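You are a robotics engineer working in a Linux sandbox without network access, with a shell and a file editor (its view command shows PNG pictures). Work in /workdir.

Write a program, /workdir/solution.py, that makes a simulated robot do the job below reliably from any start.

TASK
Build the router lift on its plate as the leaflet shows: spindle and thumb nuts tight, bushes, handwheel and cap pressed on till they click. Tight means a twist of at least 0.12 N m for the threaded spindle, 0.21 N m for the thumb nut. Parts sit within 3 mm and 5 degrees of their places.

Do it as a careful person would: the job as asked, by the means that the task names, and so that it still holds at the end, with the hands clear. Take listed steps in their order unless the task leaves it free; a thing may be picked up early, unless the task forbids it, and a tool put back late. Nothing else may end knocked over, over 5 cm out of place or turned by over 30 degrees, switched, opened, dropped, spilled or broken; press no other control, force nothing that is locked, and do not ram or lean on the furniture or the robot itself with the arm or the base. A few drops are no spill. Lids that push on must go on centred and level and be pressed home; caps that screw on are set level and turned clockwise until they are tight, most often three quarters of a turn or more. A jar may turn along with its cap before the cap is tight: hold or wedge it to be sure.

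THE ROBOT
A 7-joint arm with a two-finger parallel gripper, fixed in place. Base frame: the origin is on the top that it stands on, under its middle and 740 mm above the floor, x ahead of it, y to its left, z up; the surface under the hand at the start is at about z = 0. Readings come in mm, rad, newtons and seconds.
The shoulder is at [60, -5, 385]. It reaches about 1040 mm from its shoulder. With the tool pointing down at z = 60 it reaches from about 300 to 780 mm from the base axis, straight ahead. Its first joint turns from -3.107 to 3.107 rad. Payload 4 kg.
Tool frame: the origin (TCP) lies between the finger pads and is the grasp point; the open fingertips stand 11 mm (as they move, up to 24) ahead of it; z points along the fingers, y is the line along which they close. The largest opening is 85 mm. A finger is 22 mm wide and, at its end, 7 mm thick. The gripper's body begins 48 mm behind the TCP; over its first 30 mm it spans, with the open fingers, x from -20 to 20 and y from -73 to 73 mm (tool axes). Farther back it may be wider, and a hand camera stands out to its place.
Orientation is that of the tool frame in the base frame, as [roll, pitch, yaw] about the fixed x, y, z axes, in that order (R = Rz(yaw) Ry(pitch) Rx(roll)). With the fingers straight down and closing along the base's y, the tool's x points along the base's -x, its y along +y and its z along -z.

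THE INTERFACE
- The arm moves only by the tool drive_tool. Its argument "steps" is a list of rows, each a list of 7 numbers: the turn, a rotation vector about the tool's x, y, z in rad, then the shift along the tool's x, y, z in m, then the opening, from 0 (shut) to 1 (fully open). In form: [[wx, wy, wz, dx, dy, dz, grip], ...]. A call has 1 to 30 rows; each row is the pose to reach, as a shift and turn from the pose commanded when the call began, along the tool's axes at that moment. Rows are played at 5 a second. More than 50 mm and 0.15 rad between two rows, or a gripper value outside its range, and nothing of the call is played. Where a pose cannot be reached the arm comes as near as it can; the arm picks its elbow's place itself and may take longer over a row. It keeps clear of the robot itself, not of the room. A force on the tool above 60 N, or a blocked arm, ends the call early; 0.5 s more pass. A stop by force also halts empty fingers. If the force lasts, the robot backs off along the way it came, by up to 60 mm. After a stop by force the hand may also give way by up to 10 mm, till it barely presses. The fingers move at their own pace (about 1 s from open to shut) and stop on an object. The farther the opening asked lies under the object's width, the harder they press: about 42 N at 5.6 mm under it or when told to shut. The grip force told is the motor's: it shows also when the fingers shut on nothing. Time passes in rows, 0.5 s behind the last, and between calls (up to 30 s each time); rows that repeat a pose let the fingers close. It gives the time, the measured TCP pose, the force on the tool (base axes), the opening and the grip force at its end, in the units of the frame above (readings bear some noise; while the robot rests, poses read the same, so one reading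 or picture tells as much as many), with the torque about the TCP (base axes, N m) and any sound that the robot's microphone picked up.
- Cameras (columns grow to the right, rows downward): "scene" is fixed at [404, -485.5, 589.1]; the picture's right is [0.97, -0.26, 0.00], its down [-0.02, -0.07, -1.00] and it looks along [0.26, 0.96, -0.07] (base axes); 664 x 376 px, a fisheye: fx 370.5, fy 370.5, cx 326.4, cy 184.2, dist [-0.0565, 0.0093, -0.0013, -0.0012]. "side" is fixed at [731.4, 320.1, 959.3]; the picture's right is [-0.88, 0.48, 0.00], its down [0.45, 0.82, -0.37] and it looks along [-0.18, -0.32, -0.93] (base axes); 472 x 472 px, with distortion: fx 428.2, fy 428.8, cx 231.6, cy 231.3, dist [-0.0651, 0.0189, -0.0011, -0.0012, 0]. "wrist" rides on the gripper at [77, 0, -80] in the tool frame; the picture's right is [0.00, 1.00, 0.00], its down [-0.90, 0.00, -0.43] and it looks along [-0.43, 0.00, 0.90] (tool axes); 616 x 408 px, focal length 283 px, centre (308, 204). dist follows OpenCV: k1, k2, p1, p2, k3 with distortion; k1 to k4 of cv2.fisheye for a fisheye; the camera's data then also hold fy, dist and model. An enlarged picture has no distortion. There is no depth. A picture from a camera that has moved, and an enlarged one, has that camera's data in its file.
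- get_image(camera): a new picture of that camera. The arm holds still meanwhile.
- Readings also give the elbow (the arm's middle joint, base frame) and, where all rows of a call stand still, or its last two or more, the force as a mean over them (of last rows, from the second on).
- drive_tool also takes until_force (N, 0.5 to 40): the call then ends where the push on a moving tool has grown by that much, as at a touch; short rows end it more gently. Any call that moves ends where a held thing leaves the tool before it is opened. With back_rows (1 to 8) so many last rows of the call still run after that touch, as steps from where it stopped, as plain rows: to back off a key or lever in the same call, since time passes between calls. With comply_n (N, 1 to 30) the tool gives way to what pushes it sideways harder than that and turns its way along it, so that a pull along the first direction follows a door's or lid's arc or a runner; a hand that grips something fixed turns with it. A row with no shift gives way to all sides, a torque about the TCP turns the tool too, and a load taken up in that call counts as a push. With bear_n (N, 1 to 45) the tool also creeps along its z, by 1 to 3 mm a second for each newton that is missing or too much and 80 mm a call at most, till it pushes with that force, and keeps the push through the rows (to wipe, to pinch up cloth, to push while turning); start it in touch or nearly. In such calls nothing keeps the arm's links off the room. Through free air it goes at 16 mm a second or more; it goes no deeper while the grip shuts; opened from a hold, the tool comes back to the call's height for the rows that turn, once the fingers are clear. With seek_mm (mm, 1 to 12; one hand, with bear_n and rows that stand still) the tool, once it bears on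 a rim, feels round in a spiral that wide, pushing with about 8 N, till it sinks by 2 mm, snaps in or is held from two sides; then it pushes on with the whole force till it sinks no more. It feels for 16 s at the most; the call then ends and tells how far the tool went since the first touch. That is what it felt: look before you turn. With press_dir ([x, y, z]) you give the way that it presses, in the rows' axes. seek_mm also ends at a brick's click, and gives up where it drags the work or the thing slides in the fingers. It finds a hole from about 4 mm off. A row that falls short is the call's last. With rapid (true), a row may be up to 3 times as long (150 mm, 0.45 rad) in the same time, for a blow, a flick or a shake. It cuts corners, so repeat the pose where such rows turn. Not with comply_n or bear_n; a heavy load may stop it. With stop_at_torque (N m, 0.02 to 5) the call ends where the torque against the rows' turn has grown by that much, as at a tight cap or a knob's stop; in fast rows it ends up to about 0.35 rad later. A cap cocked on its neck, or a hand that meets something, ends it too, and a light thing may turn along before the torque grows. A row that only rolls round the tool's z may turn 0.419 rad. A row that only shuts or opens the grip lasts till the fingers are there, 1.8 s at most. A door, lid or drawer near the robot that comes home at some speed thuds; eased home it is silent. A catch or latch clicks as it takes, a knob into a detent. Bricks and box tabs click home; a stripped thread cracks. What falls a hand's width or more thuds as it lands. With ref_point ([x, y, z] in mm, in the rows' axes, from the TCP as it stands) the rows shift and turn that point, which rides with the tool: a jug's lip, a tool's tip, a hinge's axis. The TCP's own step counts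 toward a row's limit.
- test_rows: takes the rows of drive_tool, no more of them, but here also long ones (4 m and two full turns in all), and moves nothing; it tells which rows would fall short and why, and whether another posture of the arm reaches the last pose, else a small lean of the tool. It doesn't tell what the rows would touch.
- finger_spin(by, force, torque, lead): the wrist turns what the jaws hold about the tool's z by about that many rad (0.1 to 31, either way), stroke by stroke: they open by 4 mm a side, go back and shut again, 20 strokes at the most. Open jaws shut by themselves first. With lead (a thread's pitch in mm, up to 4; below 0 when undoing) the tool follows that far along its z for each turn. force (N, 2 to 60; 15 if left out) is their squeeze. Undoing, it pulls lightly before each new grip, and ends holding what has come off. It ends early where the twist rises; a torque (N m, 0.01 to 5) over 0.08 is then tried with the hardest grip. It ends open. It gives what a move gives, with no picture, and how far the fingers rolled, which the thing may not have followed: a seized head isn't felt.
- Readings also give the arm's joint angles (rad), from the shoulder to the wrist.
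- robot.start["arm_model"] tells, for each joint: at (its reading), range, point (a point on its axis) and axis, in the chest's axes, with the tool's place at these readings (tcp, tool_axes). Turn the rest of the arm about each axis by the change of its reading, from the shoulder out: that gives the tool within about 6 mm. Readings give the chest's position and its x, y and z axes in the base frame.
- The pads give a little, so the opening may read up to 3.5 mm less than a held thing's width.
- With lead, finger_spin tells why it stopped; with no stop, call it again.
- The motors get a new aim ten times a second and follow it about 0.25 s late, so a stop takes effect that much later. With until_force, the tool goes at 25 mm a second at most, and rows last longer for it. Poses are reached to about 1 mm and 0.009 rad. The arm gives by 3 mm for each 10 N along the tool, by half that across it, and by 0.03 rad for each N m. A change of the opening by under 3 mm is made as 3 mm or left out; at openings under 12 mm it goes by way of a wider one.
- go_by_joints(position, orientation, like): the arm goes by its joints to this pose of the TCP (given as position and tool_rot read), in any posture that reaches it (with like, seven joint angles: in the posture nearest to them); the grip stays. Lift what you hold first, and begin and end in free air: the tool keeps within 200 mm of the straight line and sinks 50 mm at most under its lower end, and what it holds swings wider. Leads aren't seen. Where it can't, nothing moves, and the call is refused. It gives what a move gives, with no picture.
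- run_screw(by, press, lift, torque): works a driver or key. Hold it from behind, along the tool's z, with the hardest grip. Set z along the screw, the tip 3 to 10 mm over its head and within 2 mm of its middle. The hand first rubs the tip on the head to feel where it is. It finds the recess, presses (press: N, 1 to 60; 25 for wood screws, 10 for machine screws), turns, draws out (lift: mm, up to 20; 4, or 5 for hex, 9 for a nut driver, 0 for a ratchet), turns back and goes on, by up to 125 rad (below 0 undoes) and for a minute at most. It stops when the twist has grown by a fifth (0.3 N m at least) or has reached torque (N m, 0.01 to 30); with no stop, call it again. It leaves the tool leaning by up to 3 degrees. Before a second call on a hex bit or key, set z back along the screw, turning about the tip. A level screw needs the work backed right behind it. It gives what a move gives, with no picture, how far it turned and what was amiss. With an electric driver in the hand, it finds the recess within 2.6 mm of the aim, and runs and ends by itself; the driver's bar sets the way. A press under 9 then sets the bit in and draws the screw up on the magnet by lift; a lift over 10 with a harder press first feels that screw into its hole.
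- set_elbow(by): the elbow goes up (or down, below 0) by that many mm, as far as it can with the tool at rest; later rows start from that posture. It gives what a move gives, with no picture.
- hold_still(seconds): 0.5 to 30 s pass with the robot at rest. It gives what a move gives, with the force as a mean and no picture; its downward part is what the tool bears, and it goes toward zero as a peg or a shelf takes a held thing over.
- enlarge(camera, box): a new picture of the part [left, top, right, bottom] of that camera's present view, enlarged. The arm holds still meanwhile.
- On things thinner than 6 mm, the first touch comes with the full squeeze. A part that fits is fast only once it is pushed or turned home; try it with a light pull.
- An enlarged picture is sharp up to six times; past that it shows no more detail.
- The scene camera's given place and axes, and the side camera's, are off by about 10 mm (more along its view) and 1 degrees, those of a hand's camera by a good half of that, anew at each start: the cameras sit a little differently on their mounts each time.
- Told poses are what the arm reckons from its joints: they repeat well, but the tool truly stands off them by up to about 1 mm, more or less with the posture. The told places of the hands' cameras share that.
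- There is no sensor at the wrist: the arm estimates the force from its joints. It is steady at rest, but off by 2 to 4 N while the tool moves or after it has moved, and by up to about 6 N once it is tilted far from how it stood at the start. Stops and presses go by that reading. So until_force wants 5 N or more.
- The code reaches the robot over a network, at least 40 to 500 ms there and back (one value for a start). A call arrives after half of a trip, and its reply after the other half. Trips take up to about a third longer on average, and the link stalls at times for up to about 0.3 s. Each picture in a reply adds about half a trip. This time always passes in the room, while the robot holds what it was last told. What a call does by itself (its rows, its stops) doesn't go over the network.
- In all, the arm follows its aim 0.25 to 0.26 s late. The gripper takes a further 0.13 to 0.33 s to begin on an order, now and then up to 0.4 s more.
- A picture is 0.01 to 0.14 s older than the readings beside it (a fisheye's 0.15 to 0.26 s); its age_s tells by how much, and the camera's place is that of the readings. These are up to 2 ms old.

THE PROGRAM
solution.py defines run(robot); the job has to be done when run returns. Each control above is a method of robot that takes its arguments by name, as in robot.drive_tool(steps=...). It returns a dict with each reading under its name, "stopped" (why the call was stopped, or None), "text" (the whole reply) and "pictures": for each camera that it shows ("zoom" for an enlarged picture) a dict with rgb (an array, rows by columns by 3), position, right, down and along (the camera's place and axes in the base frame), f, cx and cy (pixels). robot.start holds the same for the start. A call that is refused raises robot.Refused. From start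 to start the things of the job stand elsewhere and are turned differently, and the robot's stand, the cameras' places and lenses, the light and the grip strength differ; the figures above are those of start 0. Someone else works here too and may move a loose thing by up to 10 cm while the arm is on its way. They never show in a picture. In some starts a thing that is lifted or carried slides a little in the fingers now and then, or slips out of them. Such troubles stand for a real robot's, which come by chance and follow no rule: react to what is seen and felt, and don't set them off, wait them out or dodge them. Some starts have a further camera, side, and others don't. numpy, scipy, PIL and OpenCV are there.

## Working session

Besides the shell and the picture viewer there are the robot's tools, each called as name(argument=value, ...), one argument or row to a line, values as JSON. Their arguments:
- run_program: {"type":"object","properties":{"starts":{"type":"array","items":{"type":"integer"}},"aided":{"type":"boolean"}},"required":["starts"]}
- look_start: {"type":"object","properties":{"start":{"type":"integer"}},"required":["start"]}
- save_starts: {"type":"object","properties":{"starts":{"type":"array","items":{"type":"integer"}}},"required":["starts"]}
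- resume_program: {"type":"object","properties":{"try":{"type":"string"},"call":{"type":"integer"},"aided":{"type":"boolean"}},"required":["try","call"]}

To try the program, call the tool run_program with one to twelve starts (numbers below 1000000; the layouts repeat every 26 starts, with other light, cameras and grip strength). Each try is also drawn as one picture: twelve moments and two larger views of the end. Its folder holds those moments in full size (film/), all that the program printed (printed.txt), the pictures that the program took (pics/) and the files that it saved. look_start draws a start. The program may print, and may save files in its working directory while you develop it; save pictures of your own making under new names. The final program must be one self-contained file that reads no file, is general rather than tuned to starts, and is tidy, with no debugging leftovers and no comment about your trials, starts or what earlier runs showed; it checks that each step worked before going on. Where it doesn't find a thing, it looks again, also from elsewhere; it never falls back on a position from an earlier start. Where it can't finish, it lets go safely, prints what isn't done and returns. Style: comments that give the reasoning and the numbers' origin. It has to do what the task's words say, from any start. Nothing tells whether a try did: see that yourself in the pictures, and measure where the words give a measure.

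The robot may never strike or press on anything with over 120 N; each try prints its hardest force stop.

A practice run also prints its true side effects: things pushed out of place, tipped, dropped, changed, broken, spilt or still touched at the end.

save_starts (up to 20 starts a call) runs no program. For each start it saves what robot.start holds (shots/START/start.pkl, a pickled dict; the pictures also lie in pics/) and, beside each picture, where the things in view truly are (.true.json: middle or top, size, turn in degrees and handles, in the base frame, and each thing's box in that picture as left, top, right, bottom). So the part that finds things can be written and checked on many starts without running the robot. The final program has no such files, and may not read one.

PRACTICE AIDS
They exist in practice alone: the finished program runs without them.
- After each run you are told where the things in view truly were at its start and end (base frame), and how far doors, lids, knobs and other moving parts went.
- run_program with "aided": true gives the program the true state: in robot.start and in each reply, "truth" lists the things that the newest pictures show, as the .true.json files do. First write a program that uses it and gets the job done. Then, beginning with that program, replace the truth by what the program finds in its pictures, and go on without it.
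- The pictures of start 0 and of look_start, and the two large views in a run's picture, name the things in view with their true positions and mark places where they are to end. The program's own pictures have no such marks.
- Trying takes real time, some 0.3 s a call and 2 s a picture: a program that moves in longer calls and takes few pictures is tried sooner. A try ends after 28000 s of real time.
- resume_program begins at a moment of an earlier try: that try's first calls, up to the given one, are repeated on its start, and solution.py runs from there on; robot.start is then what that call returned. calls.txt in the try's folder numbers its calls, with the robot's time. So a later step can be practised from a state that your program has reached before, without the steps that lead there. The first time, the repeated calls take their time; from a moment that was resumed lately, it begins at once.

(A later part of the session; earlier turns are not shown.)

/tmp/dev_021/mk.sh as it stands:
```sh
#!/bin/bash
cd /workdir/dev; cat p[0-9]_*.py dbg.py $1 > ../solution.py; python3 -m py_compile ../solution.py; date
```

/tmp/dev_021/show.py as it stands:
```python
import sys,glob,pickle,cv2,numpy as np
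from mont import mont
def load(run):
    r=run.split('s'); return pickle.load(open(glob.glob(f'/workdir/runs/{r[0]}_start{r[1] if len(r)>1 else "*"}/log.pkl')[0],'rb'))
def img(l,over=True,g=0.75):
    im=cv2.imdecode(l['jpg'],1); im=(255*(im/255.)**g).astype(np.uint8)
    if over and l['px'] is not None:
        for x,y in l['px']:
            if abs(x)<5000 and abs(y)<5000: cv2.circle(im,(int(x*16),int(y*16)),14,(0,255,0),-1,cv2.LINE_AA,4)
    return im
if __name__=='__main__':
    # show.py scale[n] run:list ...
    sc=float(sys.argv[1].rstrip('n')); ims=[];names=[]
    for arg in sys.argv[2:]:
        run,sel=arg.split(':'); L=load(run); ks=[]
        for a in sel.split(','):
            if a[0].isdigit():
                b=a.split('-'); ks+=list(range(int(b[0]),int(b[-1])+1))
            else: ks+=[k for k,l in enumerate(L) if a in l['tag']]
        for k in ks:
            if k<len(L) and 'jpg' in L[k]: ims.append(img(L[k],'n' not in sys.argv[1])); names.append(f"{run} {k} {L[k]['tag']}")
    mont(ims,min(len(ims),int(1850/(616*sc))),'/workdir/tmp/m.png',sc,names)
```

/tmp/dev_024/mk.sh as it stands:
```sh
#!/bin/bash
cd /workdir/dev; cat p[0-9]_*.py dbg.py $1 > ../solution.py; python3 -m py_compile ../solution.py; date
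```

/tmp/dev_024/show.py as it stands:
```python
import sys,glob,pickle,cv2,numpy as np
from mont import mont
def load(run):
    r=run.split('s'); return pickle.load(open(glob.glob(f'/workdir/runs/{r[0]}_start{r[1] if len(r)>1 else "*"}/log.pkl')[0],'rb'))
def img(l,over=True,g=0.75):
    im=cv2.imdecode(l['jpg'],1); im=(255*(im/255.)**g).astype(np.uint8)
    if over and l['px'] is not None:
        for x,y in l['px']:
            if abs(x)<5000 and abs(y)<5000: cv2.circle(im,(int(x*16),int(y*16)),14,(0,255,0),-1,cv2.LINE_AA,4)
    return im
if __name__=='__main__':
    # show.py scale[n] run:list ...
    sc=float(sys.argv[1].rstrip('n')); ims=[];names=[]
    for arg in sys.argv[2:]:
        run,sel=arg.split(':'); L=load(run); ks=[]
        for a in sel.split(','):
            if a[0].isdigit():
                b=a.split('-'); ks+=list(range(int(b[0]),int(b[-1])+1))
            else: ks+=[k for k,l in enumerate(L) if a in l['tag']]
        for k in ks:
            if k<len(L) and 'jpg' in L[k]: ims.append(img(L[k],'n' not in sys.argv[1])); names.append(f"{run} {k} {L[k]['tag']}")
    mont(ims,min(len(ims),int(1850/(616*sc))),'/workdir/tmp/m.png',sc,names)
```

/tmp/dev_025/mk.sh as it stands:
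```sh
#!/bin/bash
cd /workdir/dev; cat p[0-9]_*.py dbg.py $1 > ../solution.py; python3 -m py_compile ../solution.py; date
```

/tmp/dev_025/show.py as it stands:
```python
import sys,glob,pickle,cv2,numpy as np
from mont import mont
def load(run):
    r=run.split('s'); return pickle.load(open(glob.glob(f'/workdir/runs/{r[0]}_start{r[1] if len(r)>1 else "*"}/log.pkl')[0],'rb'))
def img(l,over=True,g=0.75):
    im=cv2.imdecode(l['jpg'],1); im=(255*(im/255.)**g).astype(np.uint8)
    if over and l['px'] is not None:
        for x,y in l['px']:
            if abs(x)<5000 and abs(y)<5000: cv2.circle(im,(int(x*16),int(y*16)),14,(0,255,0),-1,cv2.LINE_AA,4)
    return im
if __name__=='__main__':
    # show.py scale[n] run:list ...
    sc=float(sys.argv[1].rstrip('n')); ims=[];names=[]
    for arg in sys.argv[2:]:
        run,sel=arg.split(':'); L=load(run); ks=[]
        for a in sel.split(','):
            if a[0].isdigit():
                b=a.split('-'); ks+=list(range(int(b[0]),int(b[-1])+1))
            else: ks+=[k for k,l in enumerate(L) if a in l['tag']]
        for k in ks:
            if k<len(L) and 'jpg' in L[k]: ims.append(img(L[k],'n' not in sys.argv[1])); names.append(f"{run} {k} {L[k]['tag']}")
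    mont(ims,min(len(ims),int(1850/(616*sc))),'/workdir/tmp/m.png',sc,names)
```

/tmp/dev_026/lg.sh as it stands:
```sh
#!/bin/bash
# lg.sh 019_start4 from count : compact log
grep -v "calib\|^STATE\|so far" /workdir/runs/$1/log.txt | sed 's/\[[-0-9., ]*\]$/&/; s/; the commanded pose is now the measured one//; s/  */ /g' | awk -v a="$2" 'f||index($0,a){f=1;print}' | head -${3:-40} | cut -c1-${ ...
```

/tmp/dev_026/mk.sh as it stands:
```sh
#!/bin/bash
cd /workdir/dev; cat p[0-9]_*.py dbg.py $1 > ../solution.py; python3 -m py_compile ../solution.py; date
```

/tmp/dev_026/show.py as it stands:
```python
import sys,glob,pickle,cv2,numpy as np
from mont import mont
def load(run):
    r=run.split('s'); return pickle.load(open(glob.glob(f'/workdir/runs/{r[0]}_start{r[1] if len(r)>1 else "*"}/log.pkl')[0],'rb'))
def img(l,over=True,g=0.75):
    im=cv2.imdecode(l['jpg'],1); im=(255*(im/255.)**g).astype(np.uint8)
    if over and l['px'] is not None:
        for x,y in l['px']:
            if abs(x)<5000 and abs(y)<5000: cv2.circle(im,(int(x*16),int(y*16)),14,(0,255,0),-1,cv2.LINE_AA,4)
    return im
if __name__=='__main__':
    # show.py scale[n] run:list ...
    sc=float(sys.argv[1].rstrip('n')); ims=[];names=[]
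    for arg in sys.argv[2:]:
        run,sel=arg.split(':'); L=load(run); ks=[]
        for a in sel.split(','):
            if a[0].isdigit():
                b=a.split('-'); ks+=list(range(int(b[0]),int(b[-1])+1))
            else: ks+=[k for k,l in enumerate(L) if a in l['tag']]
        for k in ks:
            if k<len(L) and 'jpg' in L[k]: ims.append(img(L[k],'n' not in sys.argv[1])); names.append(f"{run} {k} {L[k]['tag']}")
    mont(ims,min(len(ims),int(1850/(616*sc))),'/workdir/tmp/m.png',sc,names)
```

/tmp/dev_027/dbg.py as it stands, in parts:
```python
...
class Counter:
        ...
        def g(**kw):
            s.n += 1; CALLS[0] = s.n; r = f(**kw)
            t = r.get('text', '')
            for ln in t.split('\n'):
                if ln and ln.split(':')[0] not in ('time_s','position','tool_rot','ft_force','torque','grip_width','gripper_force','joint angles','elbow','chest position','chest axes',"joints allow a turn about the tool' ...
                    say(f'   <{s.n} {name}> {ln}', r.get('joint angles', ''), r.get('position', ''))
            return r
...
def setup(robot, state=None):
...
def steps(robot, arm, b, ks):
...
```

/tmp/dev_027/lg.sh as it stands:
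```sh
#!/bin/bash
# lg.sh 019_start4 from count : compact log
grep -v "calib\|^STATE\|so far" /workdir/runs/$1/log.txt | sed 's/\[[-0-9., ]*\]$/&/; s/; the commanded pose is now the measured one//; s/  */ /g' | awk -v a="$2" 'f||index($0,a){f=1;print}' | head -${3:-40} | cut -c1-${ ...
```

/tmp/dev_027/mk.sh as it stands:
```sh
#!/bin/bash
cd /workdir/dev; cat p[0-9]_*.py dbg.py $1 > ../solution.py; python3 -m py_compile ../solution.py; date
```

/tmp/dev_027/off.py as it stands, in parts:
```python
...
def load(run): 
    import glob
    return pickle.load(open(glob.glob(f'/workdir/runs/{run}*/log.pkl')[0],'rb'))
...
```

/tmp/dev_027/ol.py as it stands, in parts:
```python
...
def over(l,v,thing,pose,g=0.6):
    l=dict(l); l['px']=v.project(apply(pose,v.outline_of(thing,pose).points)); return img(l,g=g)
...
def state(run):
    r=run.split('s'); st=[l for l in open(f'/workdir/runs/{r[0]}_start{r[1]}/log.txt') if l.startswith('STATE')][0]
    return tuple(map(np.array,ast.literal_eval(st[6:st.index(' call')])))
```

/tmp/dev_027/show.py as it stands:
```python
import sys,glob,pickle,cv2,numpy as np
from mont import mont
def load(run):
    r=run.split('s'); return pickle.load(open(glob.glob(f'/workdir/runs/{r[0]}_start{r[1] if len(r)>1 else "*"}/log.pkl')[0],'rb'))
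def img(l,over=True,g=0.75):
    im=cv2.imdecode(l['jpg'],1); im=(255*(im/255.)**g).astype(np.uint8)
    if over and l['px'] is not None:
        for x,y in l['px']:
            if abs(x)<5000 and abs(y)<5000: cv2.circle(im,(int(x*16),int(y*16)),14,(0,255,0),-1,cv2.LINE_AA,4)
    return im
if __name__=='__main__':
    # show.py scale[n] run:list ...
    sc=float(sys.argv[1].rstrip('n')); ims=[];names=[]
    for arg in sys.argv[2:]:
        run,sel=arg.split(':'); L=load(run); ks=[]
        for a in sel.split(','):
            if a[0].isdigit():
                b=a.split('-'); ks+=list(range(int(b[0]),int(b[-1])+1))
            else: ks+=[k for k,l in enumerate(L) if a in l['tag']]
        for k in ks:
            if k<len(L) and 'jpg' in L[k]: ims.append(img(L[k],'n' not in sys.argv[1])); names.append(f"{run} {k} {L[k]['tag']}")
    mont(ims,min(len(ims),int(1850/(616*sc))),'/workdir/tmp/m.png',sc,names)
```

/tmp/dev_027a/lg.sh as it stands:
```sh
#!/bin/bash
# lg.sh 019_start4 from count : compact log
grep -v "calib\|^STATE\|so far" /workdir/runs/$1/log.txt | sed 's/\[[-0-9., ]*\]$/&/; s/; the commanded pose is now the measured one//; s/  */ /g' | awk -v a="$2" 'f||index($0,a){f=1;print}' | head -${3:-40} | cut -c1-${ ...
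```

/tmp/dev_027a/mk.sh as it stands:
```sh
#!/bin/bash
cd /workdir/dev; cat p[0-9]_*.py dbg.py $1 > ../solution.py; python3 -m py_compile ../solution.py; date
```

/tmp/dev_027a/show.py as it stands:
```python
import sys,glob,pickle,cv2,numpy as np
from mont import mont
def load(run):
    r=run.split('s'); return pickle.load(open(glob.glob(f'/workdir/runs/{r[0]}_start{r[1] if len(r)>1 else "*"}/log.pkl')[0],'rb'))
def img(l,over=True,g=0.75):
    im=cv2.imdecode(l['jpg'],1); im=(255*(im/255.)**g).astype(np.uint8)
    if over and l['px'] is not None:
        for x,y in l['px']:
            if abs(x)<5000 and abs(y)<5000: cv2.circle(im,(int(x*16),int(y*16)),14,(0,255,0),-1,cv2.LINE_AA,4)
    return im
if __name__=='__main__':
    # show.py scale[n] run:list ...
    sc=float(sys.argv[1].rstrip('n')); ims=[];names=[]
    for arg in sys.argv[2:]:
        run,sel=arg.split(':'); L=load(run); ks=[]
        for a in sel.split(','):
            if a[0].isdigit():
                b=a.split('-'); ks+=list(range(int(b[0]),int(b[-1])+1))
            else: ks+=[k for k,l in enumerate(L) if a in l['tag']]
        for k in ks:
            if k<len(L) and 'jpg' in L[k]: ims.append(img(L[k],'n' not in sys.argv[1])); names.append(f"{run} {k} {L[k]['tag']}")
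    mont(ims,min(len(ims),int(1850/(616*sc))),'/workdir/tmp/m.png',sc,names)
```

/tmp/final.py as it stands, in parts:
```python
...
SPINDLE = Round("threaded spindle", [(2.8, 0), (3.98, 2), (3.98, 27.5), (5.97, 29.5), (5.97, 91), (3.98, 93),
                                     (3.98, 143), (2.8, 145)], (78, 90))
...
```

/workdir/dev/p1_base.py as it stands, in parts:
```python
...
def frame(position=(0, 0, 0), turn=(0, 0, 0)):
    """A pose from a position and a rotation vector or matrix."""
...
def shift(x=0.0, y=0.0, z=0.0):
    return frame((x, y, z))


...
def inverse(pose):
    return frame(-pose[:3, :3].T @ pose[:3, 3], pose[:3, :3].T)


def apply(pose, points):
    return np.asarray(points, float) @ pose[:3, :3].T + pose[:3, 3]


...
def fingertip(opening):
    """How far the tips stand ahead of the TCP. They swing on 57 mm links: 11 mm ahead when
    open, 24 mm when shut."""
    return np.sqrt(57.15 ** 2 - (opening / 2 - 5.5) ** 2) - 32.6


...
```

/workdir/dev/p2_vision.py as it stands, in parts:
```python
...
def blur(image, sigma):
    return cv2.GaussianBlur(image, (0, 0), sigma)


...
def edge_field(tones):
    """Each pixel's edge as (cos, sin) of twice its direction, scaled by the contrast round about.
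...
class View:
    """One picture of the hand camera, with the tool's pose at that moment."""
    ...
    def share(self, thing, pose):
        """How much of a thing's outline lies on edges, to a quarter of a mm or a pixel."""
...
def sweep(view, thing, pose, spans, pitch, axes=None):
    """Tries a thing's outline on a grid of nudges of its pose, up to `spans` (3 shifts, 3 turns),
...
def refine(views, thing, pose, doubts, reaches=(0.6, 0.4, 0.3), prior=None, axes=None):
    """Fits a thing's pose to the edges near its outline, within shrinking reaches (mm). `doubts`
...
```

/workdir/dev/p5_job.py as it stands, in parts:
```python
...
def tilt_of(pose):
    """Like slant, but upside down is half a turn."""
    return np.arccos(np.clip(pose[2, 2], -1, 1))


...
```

```bash
cd /workdir/dev; cat > t13.py <<'E'
import os,ast,traceback
START=int(os.getcwd().split('start')[-1].split('_')[0])
def view_of(l):
    v=View.__new__(View); v.rgb=cv2.imdecode(l['jpg'],1); v.tool=l['tool']; v.camera=l['camera']; v.focal=l['focal']; v.centre=l['centre']
    v.tones = blur(np.sqrt(v.rgb.astype(np.float32) + 4), 0.9); v.field, v.grain = edge_field(v.tones); v.news=np.ones(v.rgb.shape[:2],np.float32); return v
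CASES={104:('027',13,174,None),110:('027',8,131,137),114:('027',8,112,None)}
def run(robot):
    r,k,i0,held=CASES[START]; d=f'/workdir/runs/{r}_start{START}/'
    L=pickle.load(open(d+'log.pkl','rb')); st=[l for l in open(d+'log.txt') if l.startswith('STATE')][0]
    robot=Counter(robot); arm,b=setup(robot,ast.literal_eval(st[6:st.index(' call')]))
    def survey(x=0): del b.survey; return view_of(L[i0])
    b.survey=survey
    if held and arm.width<10:
        arm.opening=0
        def pick(pose): del b.pick; b.hold=inverse(L[held]['tool'])@L[held]['pose']; b.taken_at=b.kit@inverse(b.hold); return True
        def sightings(n): del b.sightings; yield b.kit
        b.pick=pick; b.sightings=sightings
    else:
        real=b.sightings
        def sightings(n): del b.sightings; return real(2)
        b.sightings=sightings
    try: steps(robot,arm,b,[k])
    except Exception: print(traceback.format_exc())
E
./mk.sh t13.py
```

```text
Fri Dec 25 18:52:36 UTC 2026
```

resume_program(
  try="027_start110",
  call=324,
  aided=true,
)

```text
start 110: the program ran to its end; ended at 2598 s after 399 calls; force stops 0; side effects: none; picture: runs/028_start110/film.png
truly, at the start (base frame, mm): lift carriage middle [728.0, -170.0, 31.0], turned 135.0 degrees; lift bridge middle [647.0, 124.0, 33.0], turned 135.0 degrees; thrust bearing middle [746.0, -32.0, 26.0], turned 135.0 degrees; brass collar middle [788.0, 11.0, 29.0], turned 135.0 degrees; scale ring middle [527.0, 272.0, 24.0], turned 135.0 degrees; guide rod middle [375.0, 127.0, 79.0], turned 135.0 degrees; rubber buffer middle [795.0, -81.0, 24.0], turned 135.0 degrees; pillar tube middle [424.0, 177.0, 74.0], turned 135.0 degrees; pillar washer middle [470.0, 223.0, 33.0], turned 135.0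 degrees; guide rod middle [332.0, 170.0, 79.0], turned 135.0 degrees; rubber buffer middle [845.0, -131.0, 24.0], turned 135.0 degrees; pillar tube middle [382.0, 219.0, 74.0], turned 135.0 degrees; pillar washer middle [428.0, 265.0, 33.0], turned 135.0 degrees; threaded spindle middle [290.0, 212.0, 92.0], turned 135.0 degrees; handwheel middle [474.0, 325.0, 37.0], turned 135.0 degrees; hub cap middle [421.0, 378.0, 28.0], turned 135.0 degrees
truly, at the end (base frame, mm): lift carriage middle [566.0, 42.0, 69.0], turned 135.0 degrees; lift bridge middle [647.0, 124.0, 33.0], turned 135.0 degrees; thrust bearing middle [541.0, 18.0, 44.0], turned -177.0 degrees; brass collar middle [789.0, 11.0, 29.0], turned 135.0 degrees; scale ring middle [527.0, 272.0, 24.0], turned 135.0 degrees; guide rod middle [584.0, -24.0, 89.0], turned 110.0 degrees; rubber buffer middle [584.0, -25.0, 54.0], turned 44.0 degrees; pillar tube middle [424.0, 177.0, 74.0], turned 135.0 degrees; pillar washer middle [470.0, 223.0, 33.0], turned 135.0 degrees; guide rod middle [499.0, 60.0, 89.0], turned 177.0 degrees; rubber buffer middle [499.0, 61.0, 54.0], turned -114.0 degrees; pillar tube middle [382.0, 219.0, 74.0], turned 135.0 degrees; pillar washer middle [428.0, 265.0, 33.0], turned 135.0 degrees; threaded spindle middle [557.0, 33.0, 88.0], turned -1.0 degrees; handwheel middle [474.0, 325.0, 37.0], turned 135.0 degrees; hub cap middle [421.0, 378.0, 28.0], turned 135.0 degrees
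FAILED 8 threaded spindle the hand can't get at it
```

```bash
cd /workdir/dev; ./lg.sh 028_start110 "STEP 8" 40 190; python3 show.py 0.8 028s110:1,2,5,6
```

```text
STEP 8 threaded spindle call 1 t 654.0 real 0
[0] c1 leaflet
[1] c3 held threaded spindle [0.461 0.361 0.421] [-0.444 -0.146 -0.258] [0.004 0.002 0. ] 8.0
[2] c4 sight carriage 0.921 [-0.596 -0.343 -0.095]
[3] c6 entry True 72.206 [4.895 4.098] [-1.2 -0.8 -0.3]
 <7 drive_tool> the tool went since the first touch: [-3.4, -15.5, -74.4] [0.051, 0.784, -0.056, 1.656, 0.23, 0.777, 0.565] [542.7, 5.0, 137.2]
[4] c7 seek 72.206 -1.186 [ -4.349 -27.483] [-0.7 0.9 8.4]
 <12 finger_spin> fingers rolled: 0.0 [-0.058, 0.789, -0.138, 1.723, 0.159, 0.641, 0.616] [541.6, 17.5, 121.0]
 <12 finger_spin> strokes: 0 [-0.058, 0.789, -0.138, 1.723, 0.159, 0.641, 0.616] [541.6, 17.5, 121.0]
 <12 finger_spin> stopped: the jaws are shut, and hold nothing [-0.058, 0.789, -0.138, 1.723, 0.159, 0.641, 0.616] [541.6, 17.5, 121.0]
[5] c12 spun the jaws are shut, and hold nothing 121.0 0.0
 <13 finger_spin> fingers rolled: 0.0 [-0.058, 0.789, -0.138, 1.723, 0.159, 0.641, 0.616] [541.6, 17.5, 121.0]
 <13 finger_spin> strokes: 0 [-0.058, 0.789, -0.138, 1.723, 0.159, 0.641, 0.616] [541.6, 17.5, 121.0]
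 <13 finger_spin> stopped: the jaws are shut, and hold nothing [-0.058, 0.789, -0.138, 1.723, 0.159, 0.641, 0.616] [541.6, 17.5, 121.0]
[6] c13 spun the jaws are shut, and hold nothing 121.0 0.0
 <14 finger_spin> fingers rolled: 0.0 [-0.058, 0.789, -0.138, 1.723, 0.159, 0.641, 0.616] [541.6, 17.5, 121.0]
 <14 finger_spin> strokes: 0 [-0.058, 0.789, -0.138, 1.723, 0.159, 0.641, 0.616] [541.6, 17.5, 121.0]
 <14 finger_spin> stopped: the jaws are shut, and hold nothing [-0.058, 0.789, -0.138, 1.723, 0.159, 0.641, 0.616] [541.6, 17.5, 121.0]
[7] c14 spun the jaws are shut, and hold nothing 121.0 0.0
 <15 finger_spin> fingers rolled: 0.0 [-0.058, 0.789, -0.138, 1.723, 0.159, 0.641, 0.616] [541.6, 17.5, 121.0]
 <15 finger_spin> strokes: 0 [-0.058, 0.789, -0.138, 1.723, 0.159, 0.641, 0.616] [541.6, 17.5, 121.0]
 <15 finger_spin> stopped: the jaws are shut, and hold nothing [-0.058, 0.789, -0.138, 1.723, 0.159, 0.641, 0.616] [541.6, 17.5, 121.0]
[8] c15 spun the jaws are shut, and hold nothing 121.0 0.0
 <16 finger_spin> fingers rolled: 0.0 [-0.058, 0.789, -0.138, 1.723, 0.159, 0.641, 0.616] [541.6, 17.5, 121.0]
 <16 finger_spin> strokes: 0 [-0.058, 0.789, -0.138, 1.723, 0.159, 0.641, 0.616] [541.6, 17.5, 121.0]
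 <16 finger_spin> stopped: the jaws are shut, and hold nothing [-0.058, 0.789, -0.138, 1.723, 0.159, 0.641, 0.616] [541.6, 17.5, 121.0]
[9] c16 spun the jaws are shut, and hold nothing 121.0 0.0
 <17 finger_spin> fingers rolled: 0.0 [-0.058, 0.789, -0.138, 1.723, 0.159, 0.641, 0.616] [541.6, 17.5, 121.0]
 <17 finger_spin> strokes: 0 [-0.058, 0.789, -0.138, 1.723, 0.159, 0.641, 0.616] [541.6, 17.5, 121.0]
 <17 finger_spin> stopped: the jaws are shut, and hold nothing [-0.058, 0.789, -0.138, 1.723, 0.159, 0.641, 0.616] [541.6, 17.5, 121.0]
[10] c17 spun the jaws are shut, and hold nothing 121.0 0.0
TROUBLE it doesn't get tight
[11] c21 sight threaded spindle 0.448 [ 0.084 -0.199 -0.024]
[12] c26 search 6 [61.133 59.954 59.614]
[13] c30 above [0.629 0.629 0.708 0.622 0.614 0.594 0.6 0.642 0. 0.617 0.623 0.5 0.479]
[14] c30 beside 0.708 [-9.347 30.474 10.98 ] 1.575
[15] c34 above [0.824 0.806 0. 0.751 0.807 0.822 0.869 0. 0.334 0. 0.533 0.837 0.856]
[16] c34 beside 0.869 [ -1.61 109.332 -14.078] 1.53
[17] c38 above [0.271 0.366 0.441 0.499 0. 0.283 0.318 0.449 0.461 0.543 0.353 0.465 0.412]
[18] c38 beside 0.543 [11.874 45.952 36.84 ] 1.52
```

View /workdir/tmp/m.png

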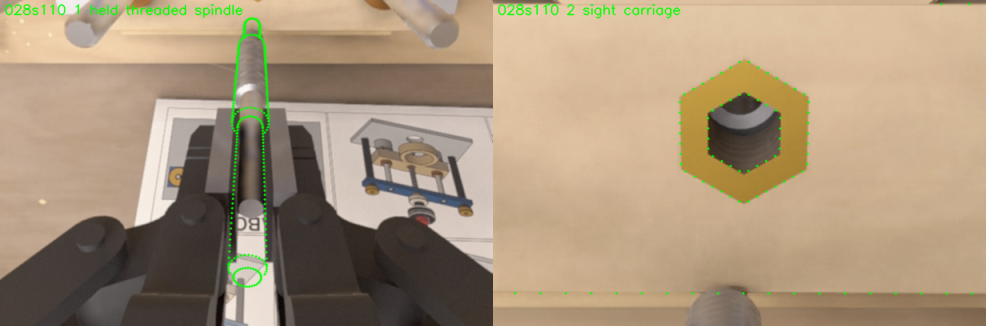

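```bash
cd /workdir/dev; cat > d17.py <<'E'
exec(open('ol.py').read())
ims=[]
L0=load('027s110'); hold0=inverse(L0[137]['tool'])@L0[137]['pose']
for r,i in (('027s110',137),('028s110',1)):
    L=load(r); plate,_=state('027s110'); v=view_of(L[i]); g=v.tool@hold0; part=SPINDLE
    print(r,'tool',apply(inverse(plate),v.tool[:3,3]).round(1),'foot guess',apply(inverse(plate),g[:3,3]).round(1))
    res=[]
    for dz in range(0,66,4):
        guess=g@shift(z=-dz); axes=frame(apply(g,(0,0,84)),v.tool[:3,:3])
        p=sweep(v,part,guess,(4,1,2,0,0.2,0),0.7,axes); p=refine([v],part,p,(3,.7,3,.01,.1,0),(1.5,1,.6,.4,.3),guess,axes)
        res.append((v.share(part,p),dz,p))
    print([(d,round(s,2)) for s,d,p in res])
    s,d,p=max(res,key=first); print(s,d,apply(inverse(plate),p[:3,3]).round(1),tilt_of(p),apply(inverse(p),apply(v.tool,(0,0,fingertip(8)))))
    ims.append(over(L[i],v,part,p)[...,::-1])
cv2.imwrite('/workdir/tmp/m.png',np.hstack(ims))
E
python3 d17.py; ./lg.sh 028_start110 "c38 beside" 200 130 | grep -v "above\|beside\|search\|sight" | head -50
```

```text
027s110 tool [ -0.7  16.6 194.4] foot guess [-2.2 15.2 91.4]
[(0, 0.43), (4, 0.45), (8, 0.42), (12, 0.4), (16, 0.34), (20, 0.38), (24, 0.43), (28, 0.45), (32, 0.45), (36, 0.47), (40, 0.48), (44, 0.5), (48, 0.47), (52, 0.46), (56, 0.27), (60, 0.22), (64, 0.33)]
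0.4983277591973244 44 [-1.2 23.8 49.4] 0.06304959695693725 [ -1.284   0.008 120.692]
028s110 tool [  2.   24.5 170.8] foot guess [ 1.8 25.5 67.7]
[(0, 0.37), (4, 0.38), (8, 0.37), (12, 0.44), (16, 0.42), (20, 0.33), (24, 0.37), (28, 0.47), (32, 0.44), (36, 0.44), (40, 0.35), (44, 0.35), (48, 0.28), (52, 0.31), (56, 0.25), (60, 0.23), (64, 0.24)]
0.4664429530201342 28 [ 2.5 31.1 35. ] 0.060279883140285706 [ -0.173   0.472 111.439]
[19] c38 grasps 76 0 -10.375
[20] c42 drag True -3.634 75 -0.001 0.0 [-0.1 2. 0.8]
[21] c43 dragged [-51.272 51.854 -3.934] [ 1.5 0.2 11.5]
[31] c66 grasps 78 10 15.125
[32] c66 plan 11.625 14.0 3.115 0.16 11.351
[34] c73 gripped 11.2 39.9 0.16 11.351 -3.168
[44] c108 grasps 76 52 29.125
[45] c108 plan 14.375 14.0 3.14 0.95 13.231
[47] c115 gripped 11.2 39.9 0.95 13.231 -3.143
[48] c119 held threaded spindle [0.503 0.387 0.531] [-6.634 0.06 6.561] [ 0.021 -0.06 0. ] 11.2
[50] c122 entry True 57.592 [ 0.282 -0.08 ] [-1.2 1.4 0.1]
 <123 drive_tool> the tool went since the first touch: [-0.7, -0.7, -2.4] [0.197, 1.033, -0.087, 1.063, 0.34, 1.546, 0.421] [559.9
[51] c123 seek 57.592 54.915 [-0.299 -0.937] [-0.3 0.4 6.2]
[52] c124 down True 54.917 [-0.8 1.4 -0.2]
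 <125 drive_tool> the tool went since the first touch: [0.6, 0.4, -2.2] [0.202, 1.037, -0.086, 1.066, 0.347, 1.539, 0.443] [560.2,
[53] c125 seek 54.917 53.028 [-0.417 -0.586] [-1.6 0.3 8.2]
[54] c126 down True 53.069 [-1.5 1. 1.9]
 <127 drive_tool> the tool went since the first touch: [-1.0, -0.6, -1.9] [0.202, 1.031, -0.077, 1.079, 0.339, 1.525, 0.422] [559.
[55] c127 seek 53.069 50.738 [-0.368 -0.828] [0.5 1.6 6.4]
[56] c129 held threaded spindle [0.517 0.549 0.496] [0.631 0.052 1.466] [-0.012 0.007 0. ] 11.2
[58] c132 entry False 53.337 [ 0.619 -0.472] [-0.1 1.9 -1. ]
[59] c133 down True 48.712 [ 0.2 1. -0.2]
 <134 drive_tool> the tool went since the first touch: [0.6, 0.0, -2.1] [0.206, 1.044, -0.068, 1.059, 0.328, 1.534, 0.435] [561.3,
[60] c134 seek 48.712 46.562 [ 1.637 -0.242] [-0.9 1.6 4.8]
[61] c135 down True 46.812 [-1.5 1. -0.2]
 <136 drive_tool> the tool went since the first touch: [-1.1, -0.7, -2.2] [0.209, 1.04, -0.063, 1.079, 0.332, 1.517, 0.438] [559.5
[62] c136 seek 46.812 44.561 [ 0.398 -2.504] [-0.9 1. 6.5]
[63] c137 down True 44.686 [-1. 1.9 -0.3]
 <138 drive_tool> the tool went since the first touch: [0.2, -0.3, -2.3] [0.206, 1.042, -0.061, 1.079, 0.323, 1.513, 0.438] [559.1
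[64] c138 seek 44.686 42.065 [-0.32 -1.775] [-0.3 2.4 5.2]
[65] c140 held threaded spindle [0.374 0.432 0.429] [-3.897 -0.181 -1.985] [ 0.012 -0.036 -0. ] 11.2
[67] c143 entry False 52.956 [-0.339 -0.556] [-0.4 0.9 -0.4]
[68] c144 down True 45.509 [-0.1 0.7 0.1]
 <145 drive_tool> the tool went since the first touch: [3.9, 8.4, -63.1] [0.206, 1.058, -0.061, 1.218, 0.318, 1.239, 0.367] [565.7
 <145 drive_tool> stopped in row 2: it sank and bears again, or is held from two sides [0.206, 1.058, -0.061, 1.218, 0.318, 1.239,
[69] c145 seek 45.509 -19.819 [13.868 12.05 ] [0.1 1.5 0.6]
[79] c168 grasps 78 0 -20.875
TROUBLE the hand can't get at it
[89] c192 grasps 78 0 -20.875
TROUBLE the hand can't get at it
[97] c210 grasps 78 0 -22.625
TROUBLE the hand can't get at it
[107] c232 grasps 76 0 -24.375
TROUBLE the hand can't get at it
[115] c252 grasps 78 0 -22.625
TROUBLE the hand can't get at it
[125] c274 grasps 78 0 -25.094
TROUBLE the hand can't get at it
[133] c294 grasps 78 0 -24.375
TROUBLE the hand can't get at it
```

View /workdir/tmp/m.png

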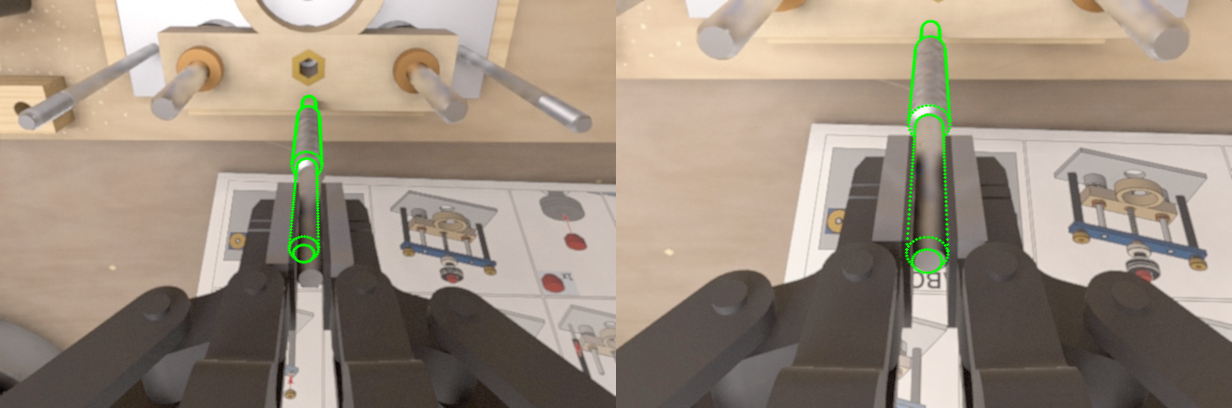

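```bash
cd /workdir/dev; python3 show.py 1.0 028s110:46,48,56,65; grep -h -A1 "held threaded" /workdir/runs/02[4-7]*/log.txt | grep held | awk '{print}' | cut -c1-150 | awk '{ if ($0 ~ /\[0\.[0-9]+ +0\.[0-9]+ +0\.[0-9]+ *\]/) print }' | sed 's/.*spindle//' | sort | awk 'NR%2==0' | head -30
```

```text
 [0.46  0.473 0.483] [-3.111 -0.033  5.426] [-0.007  0.046  0.   ] 11.5
 [0.499 0.394 0.414] [ 0.803 -0.202 -0.454] [-0.006 -0.003  0.   ] 11.5
 [0.535 0.517 0.472] [ 0.418 -0.506  0.544] [ 0.001  0.001 -0.   ] 11.2
 [0.554 0.473 0.31 ] [-0.287  0.314  0.606] [-0.007  0.009 -0.   ] 11.2
 [0.56  0.453 0.356] [-0.468  0.227  0.465] [ 0.005  0.005 -0.   ] 11.6
 [0.575 0.61  0.61 ] [-0.475  0.006  6.788] [-0.005 -0.015 -0.   ] 11.3
 [0.63  0.686 0.594] [-2.422  0.078  4.151] [-0.001  0.025 -0.   ] 11.6
 [0.642 0.554 0.47 ] [-0.385  0.125  0.382] [ 0.007  0.01  -0.   ] 11.6
 [0.646 0.552 0.401] [-0.736  0.304  0.341] [-0.001  0.001 -0.   ] 11.5
 [0.651 0.602 0.458] [-0.283 -0.336  0.833] [-0.008  0.001  0.   ] 11.5
 [0.655 0.56  0.378] [-0.885  0.121  0.768] [0.01  0.006 0.   ] 11.5
 [0.661 0.565 0.571] [-0.159 -0.135 -0.078] [-0.002  0.004  0.   ] 11.1
 [0.669 0.641 0.334] [-0.326  0.262  0.252] [0.008 0.007 0.   ] 11.2
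 [0.674 0.585 0.502] [ 0.686  0.06  -0.445] [-0.008  0.004 -0.   ] 11.5
 [0.679 0.608 0.587] [0.134 0.225 0.423] [0.01 0.01 0.  ] 11.5
 [0.684 0.602 0.453] [-0.328  0.35   0.692] [ 0.008  0.009 -0.   ] 11.6
 [0.685 0.588 0.584] [-0.145 -0.062  0.378] [-0.006  0.007  0.   ] 11.2
 [0.712 0.608 0.535] [0.56  0.126 0.656] [ 0.007  0.002 -0.   ] 11.2
 [0.716 0.637 0.393] [-0.135 -0.21   0.561] [-0.007  0.004  0.   ] 11.2
 [0.724 0.482 0.539] [ 0.199 -0.132  0.153] [ 0.004  0.005 -0.   ] 11.7
 [0.738 0.652 0.644] [-0.05   0.28   0.666] [ 0.016  0.014 -0.   ] 11.2
```

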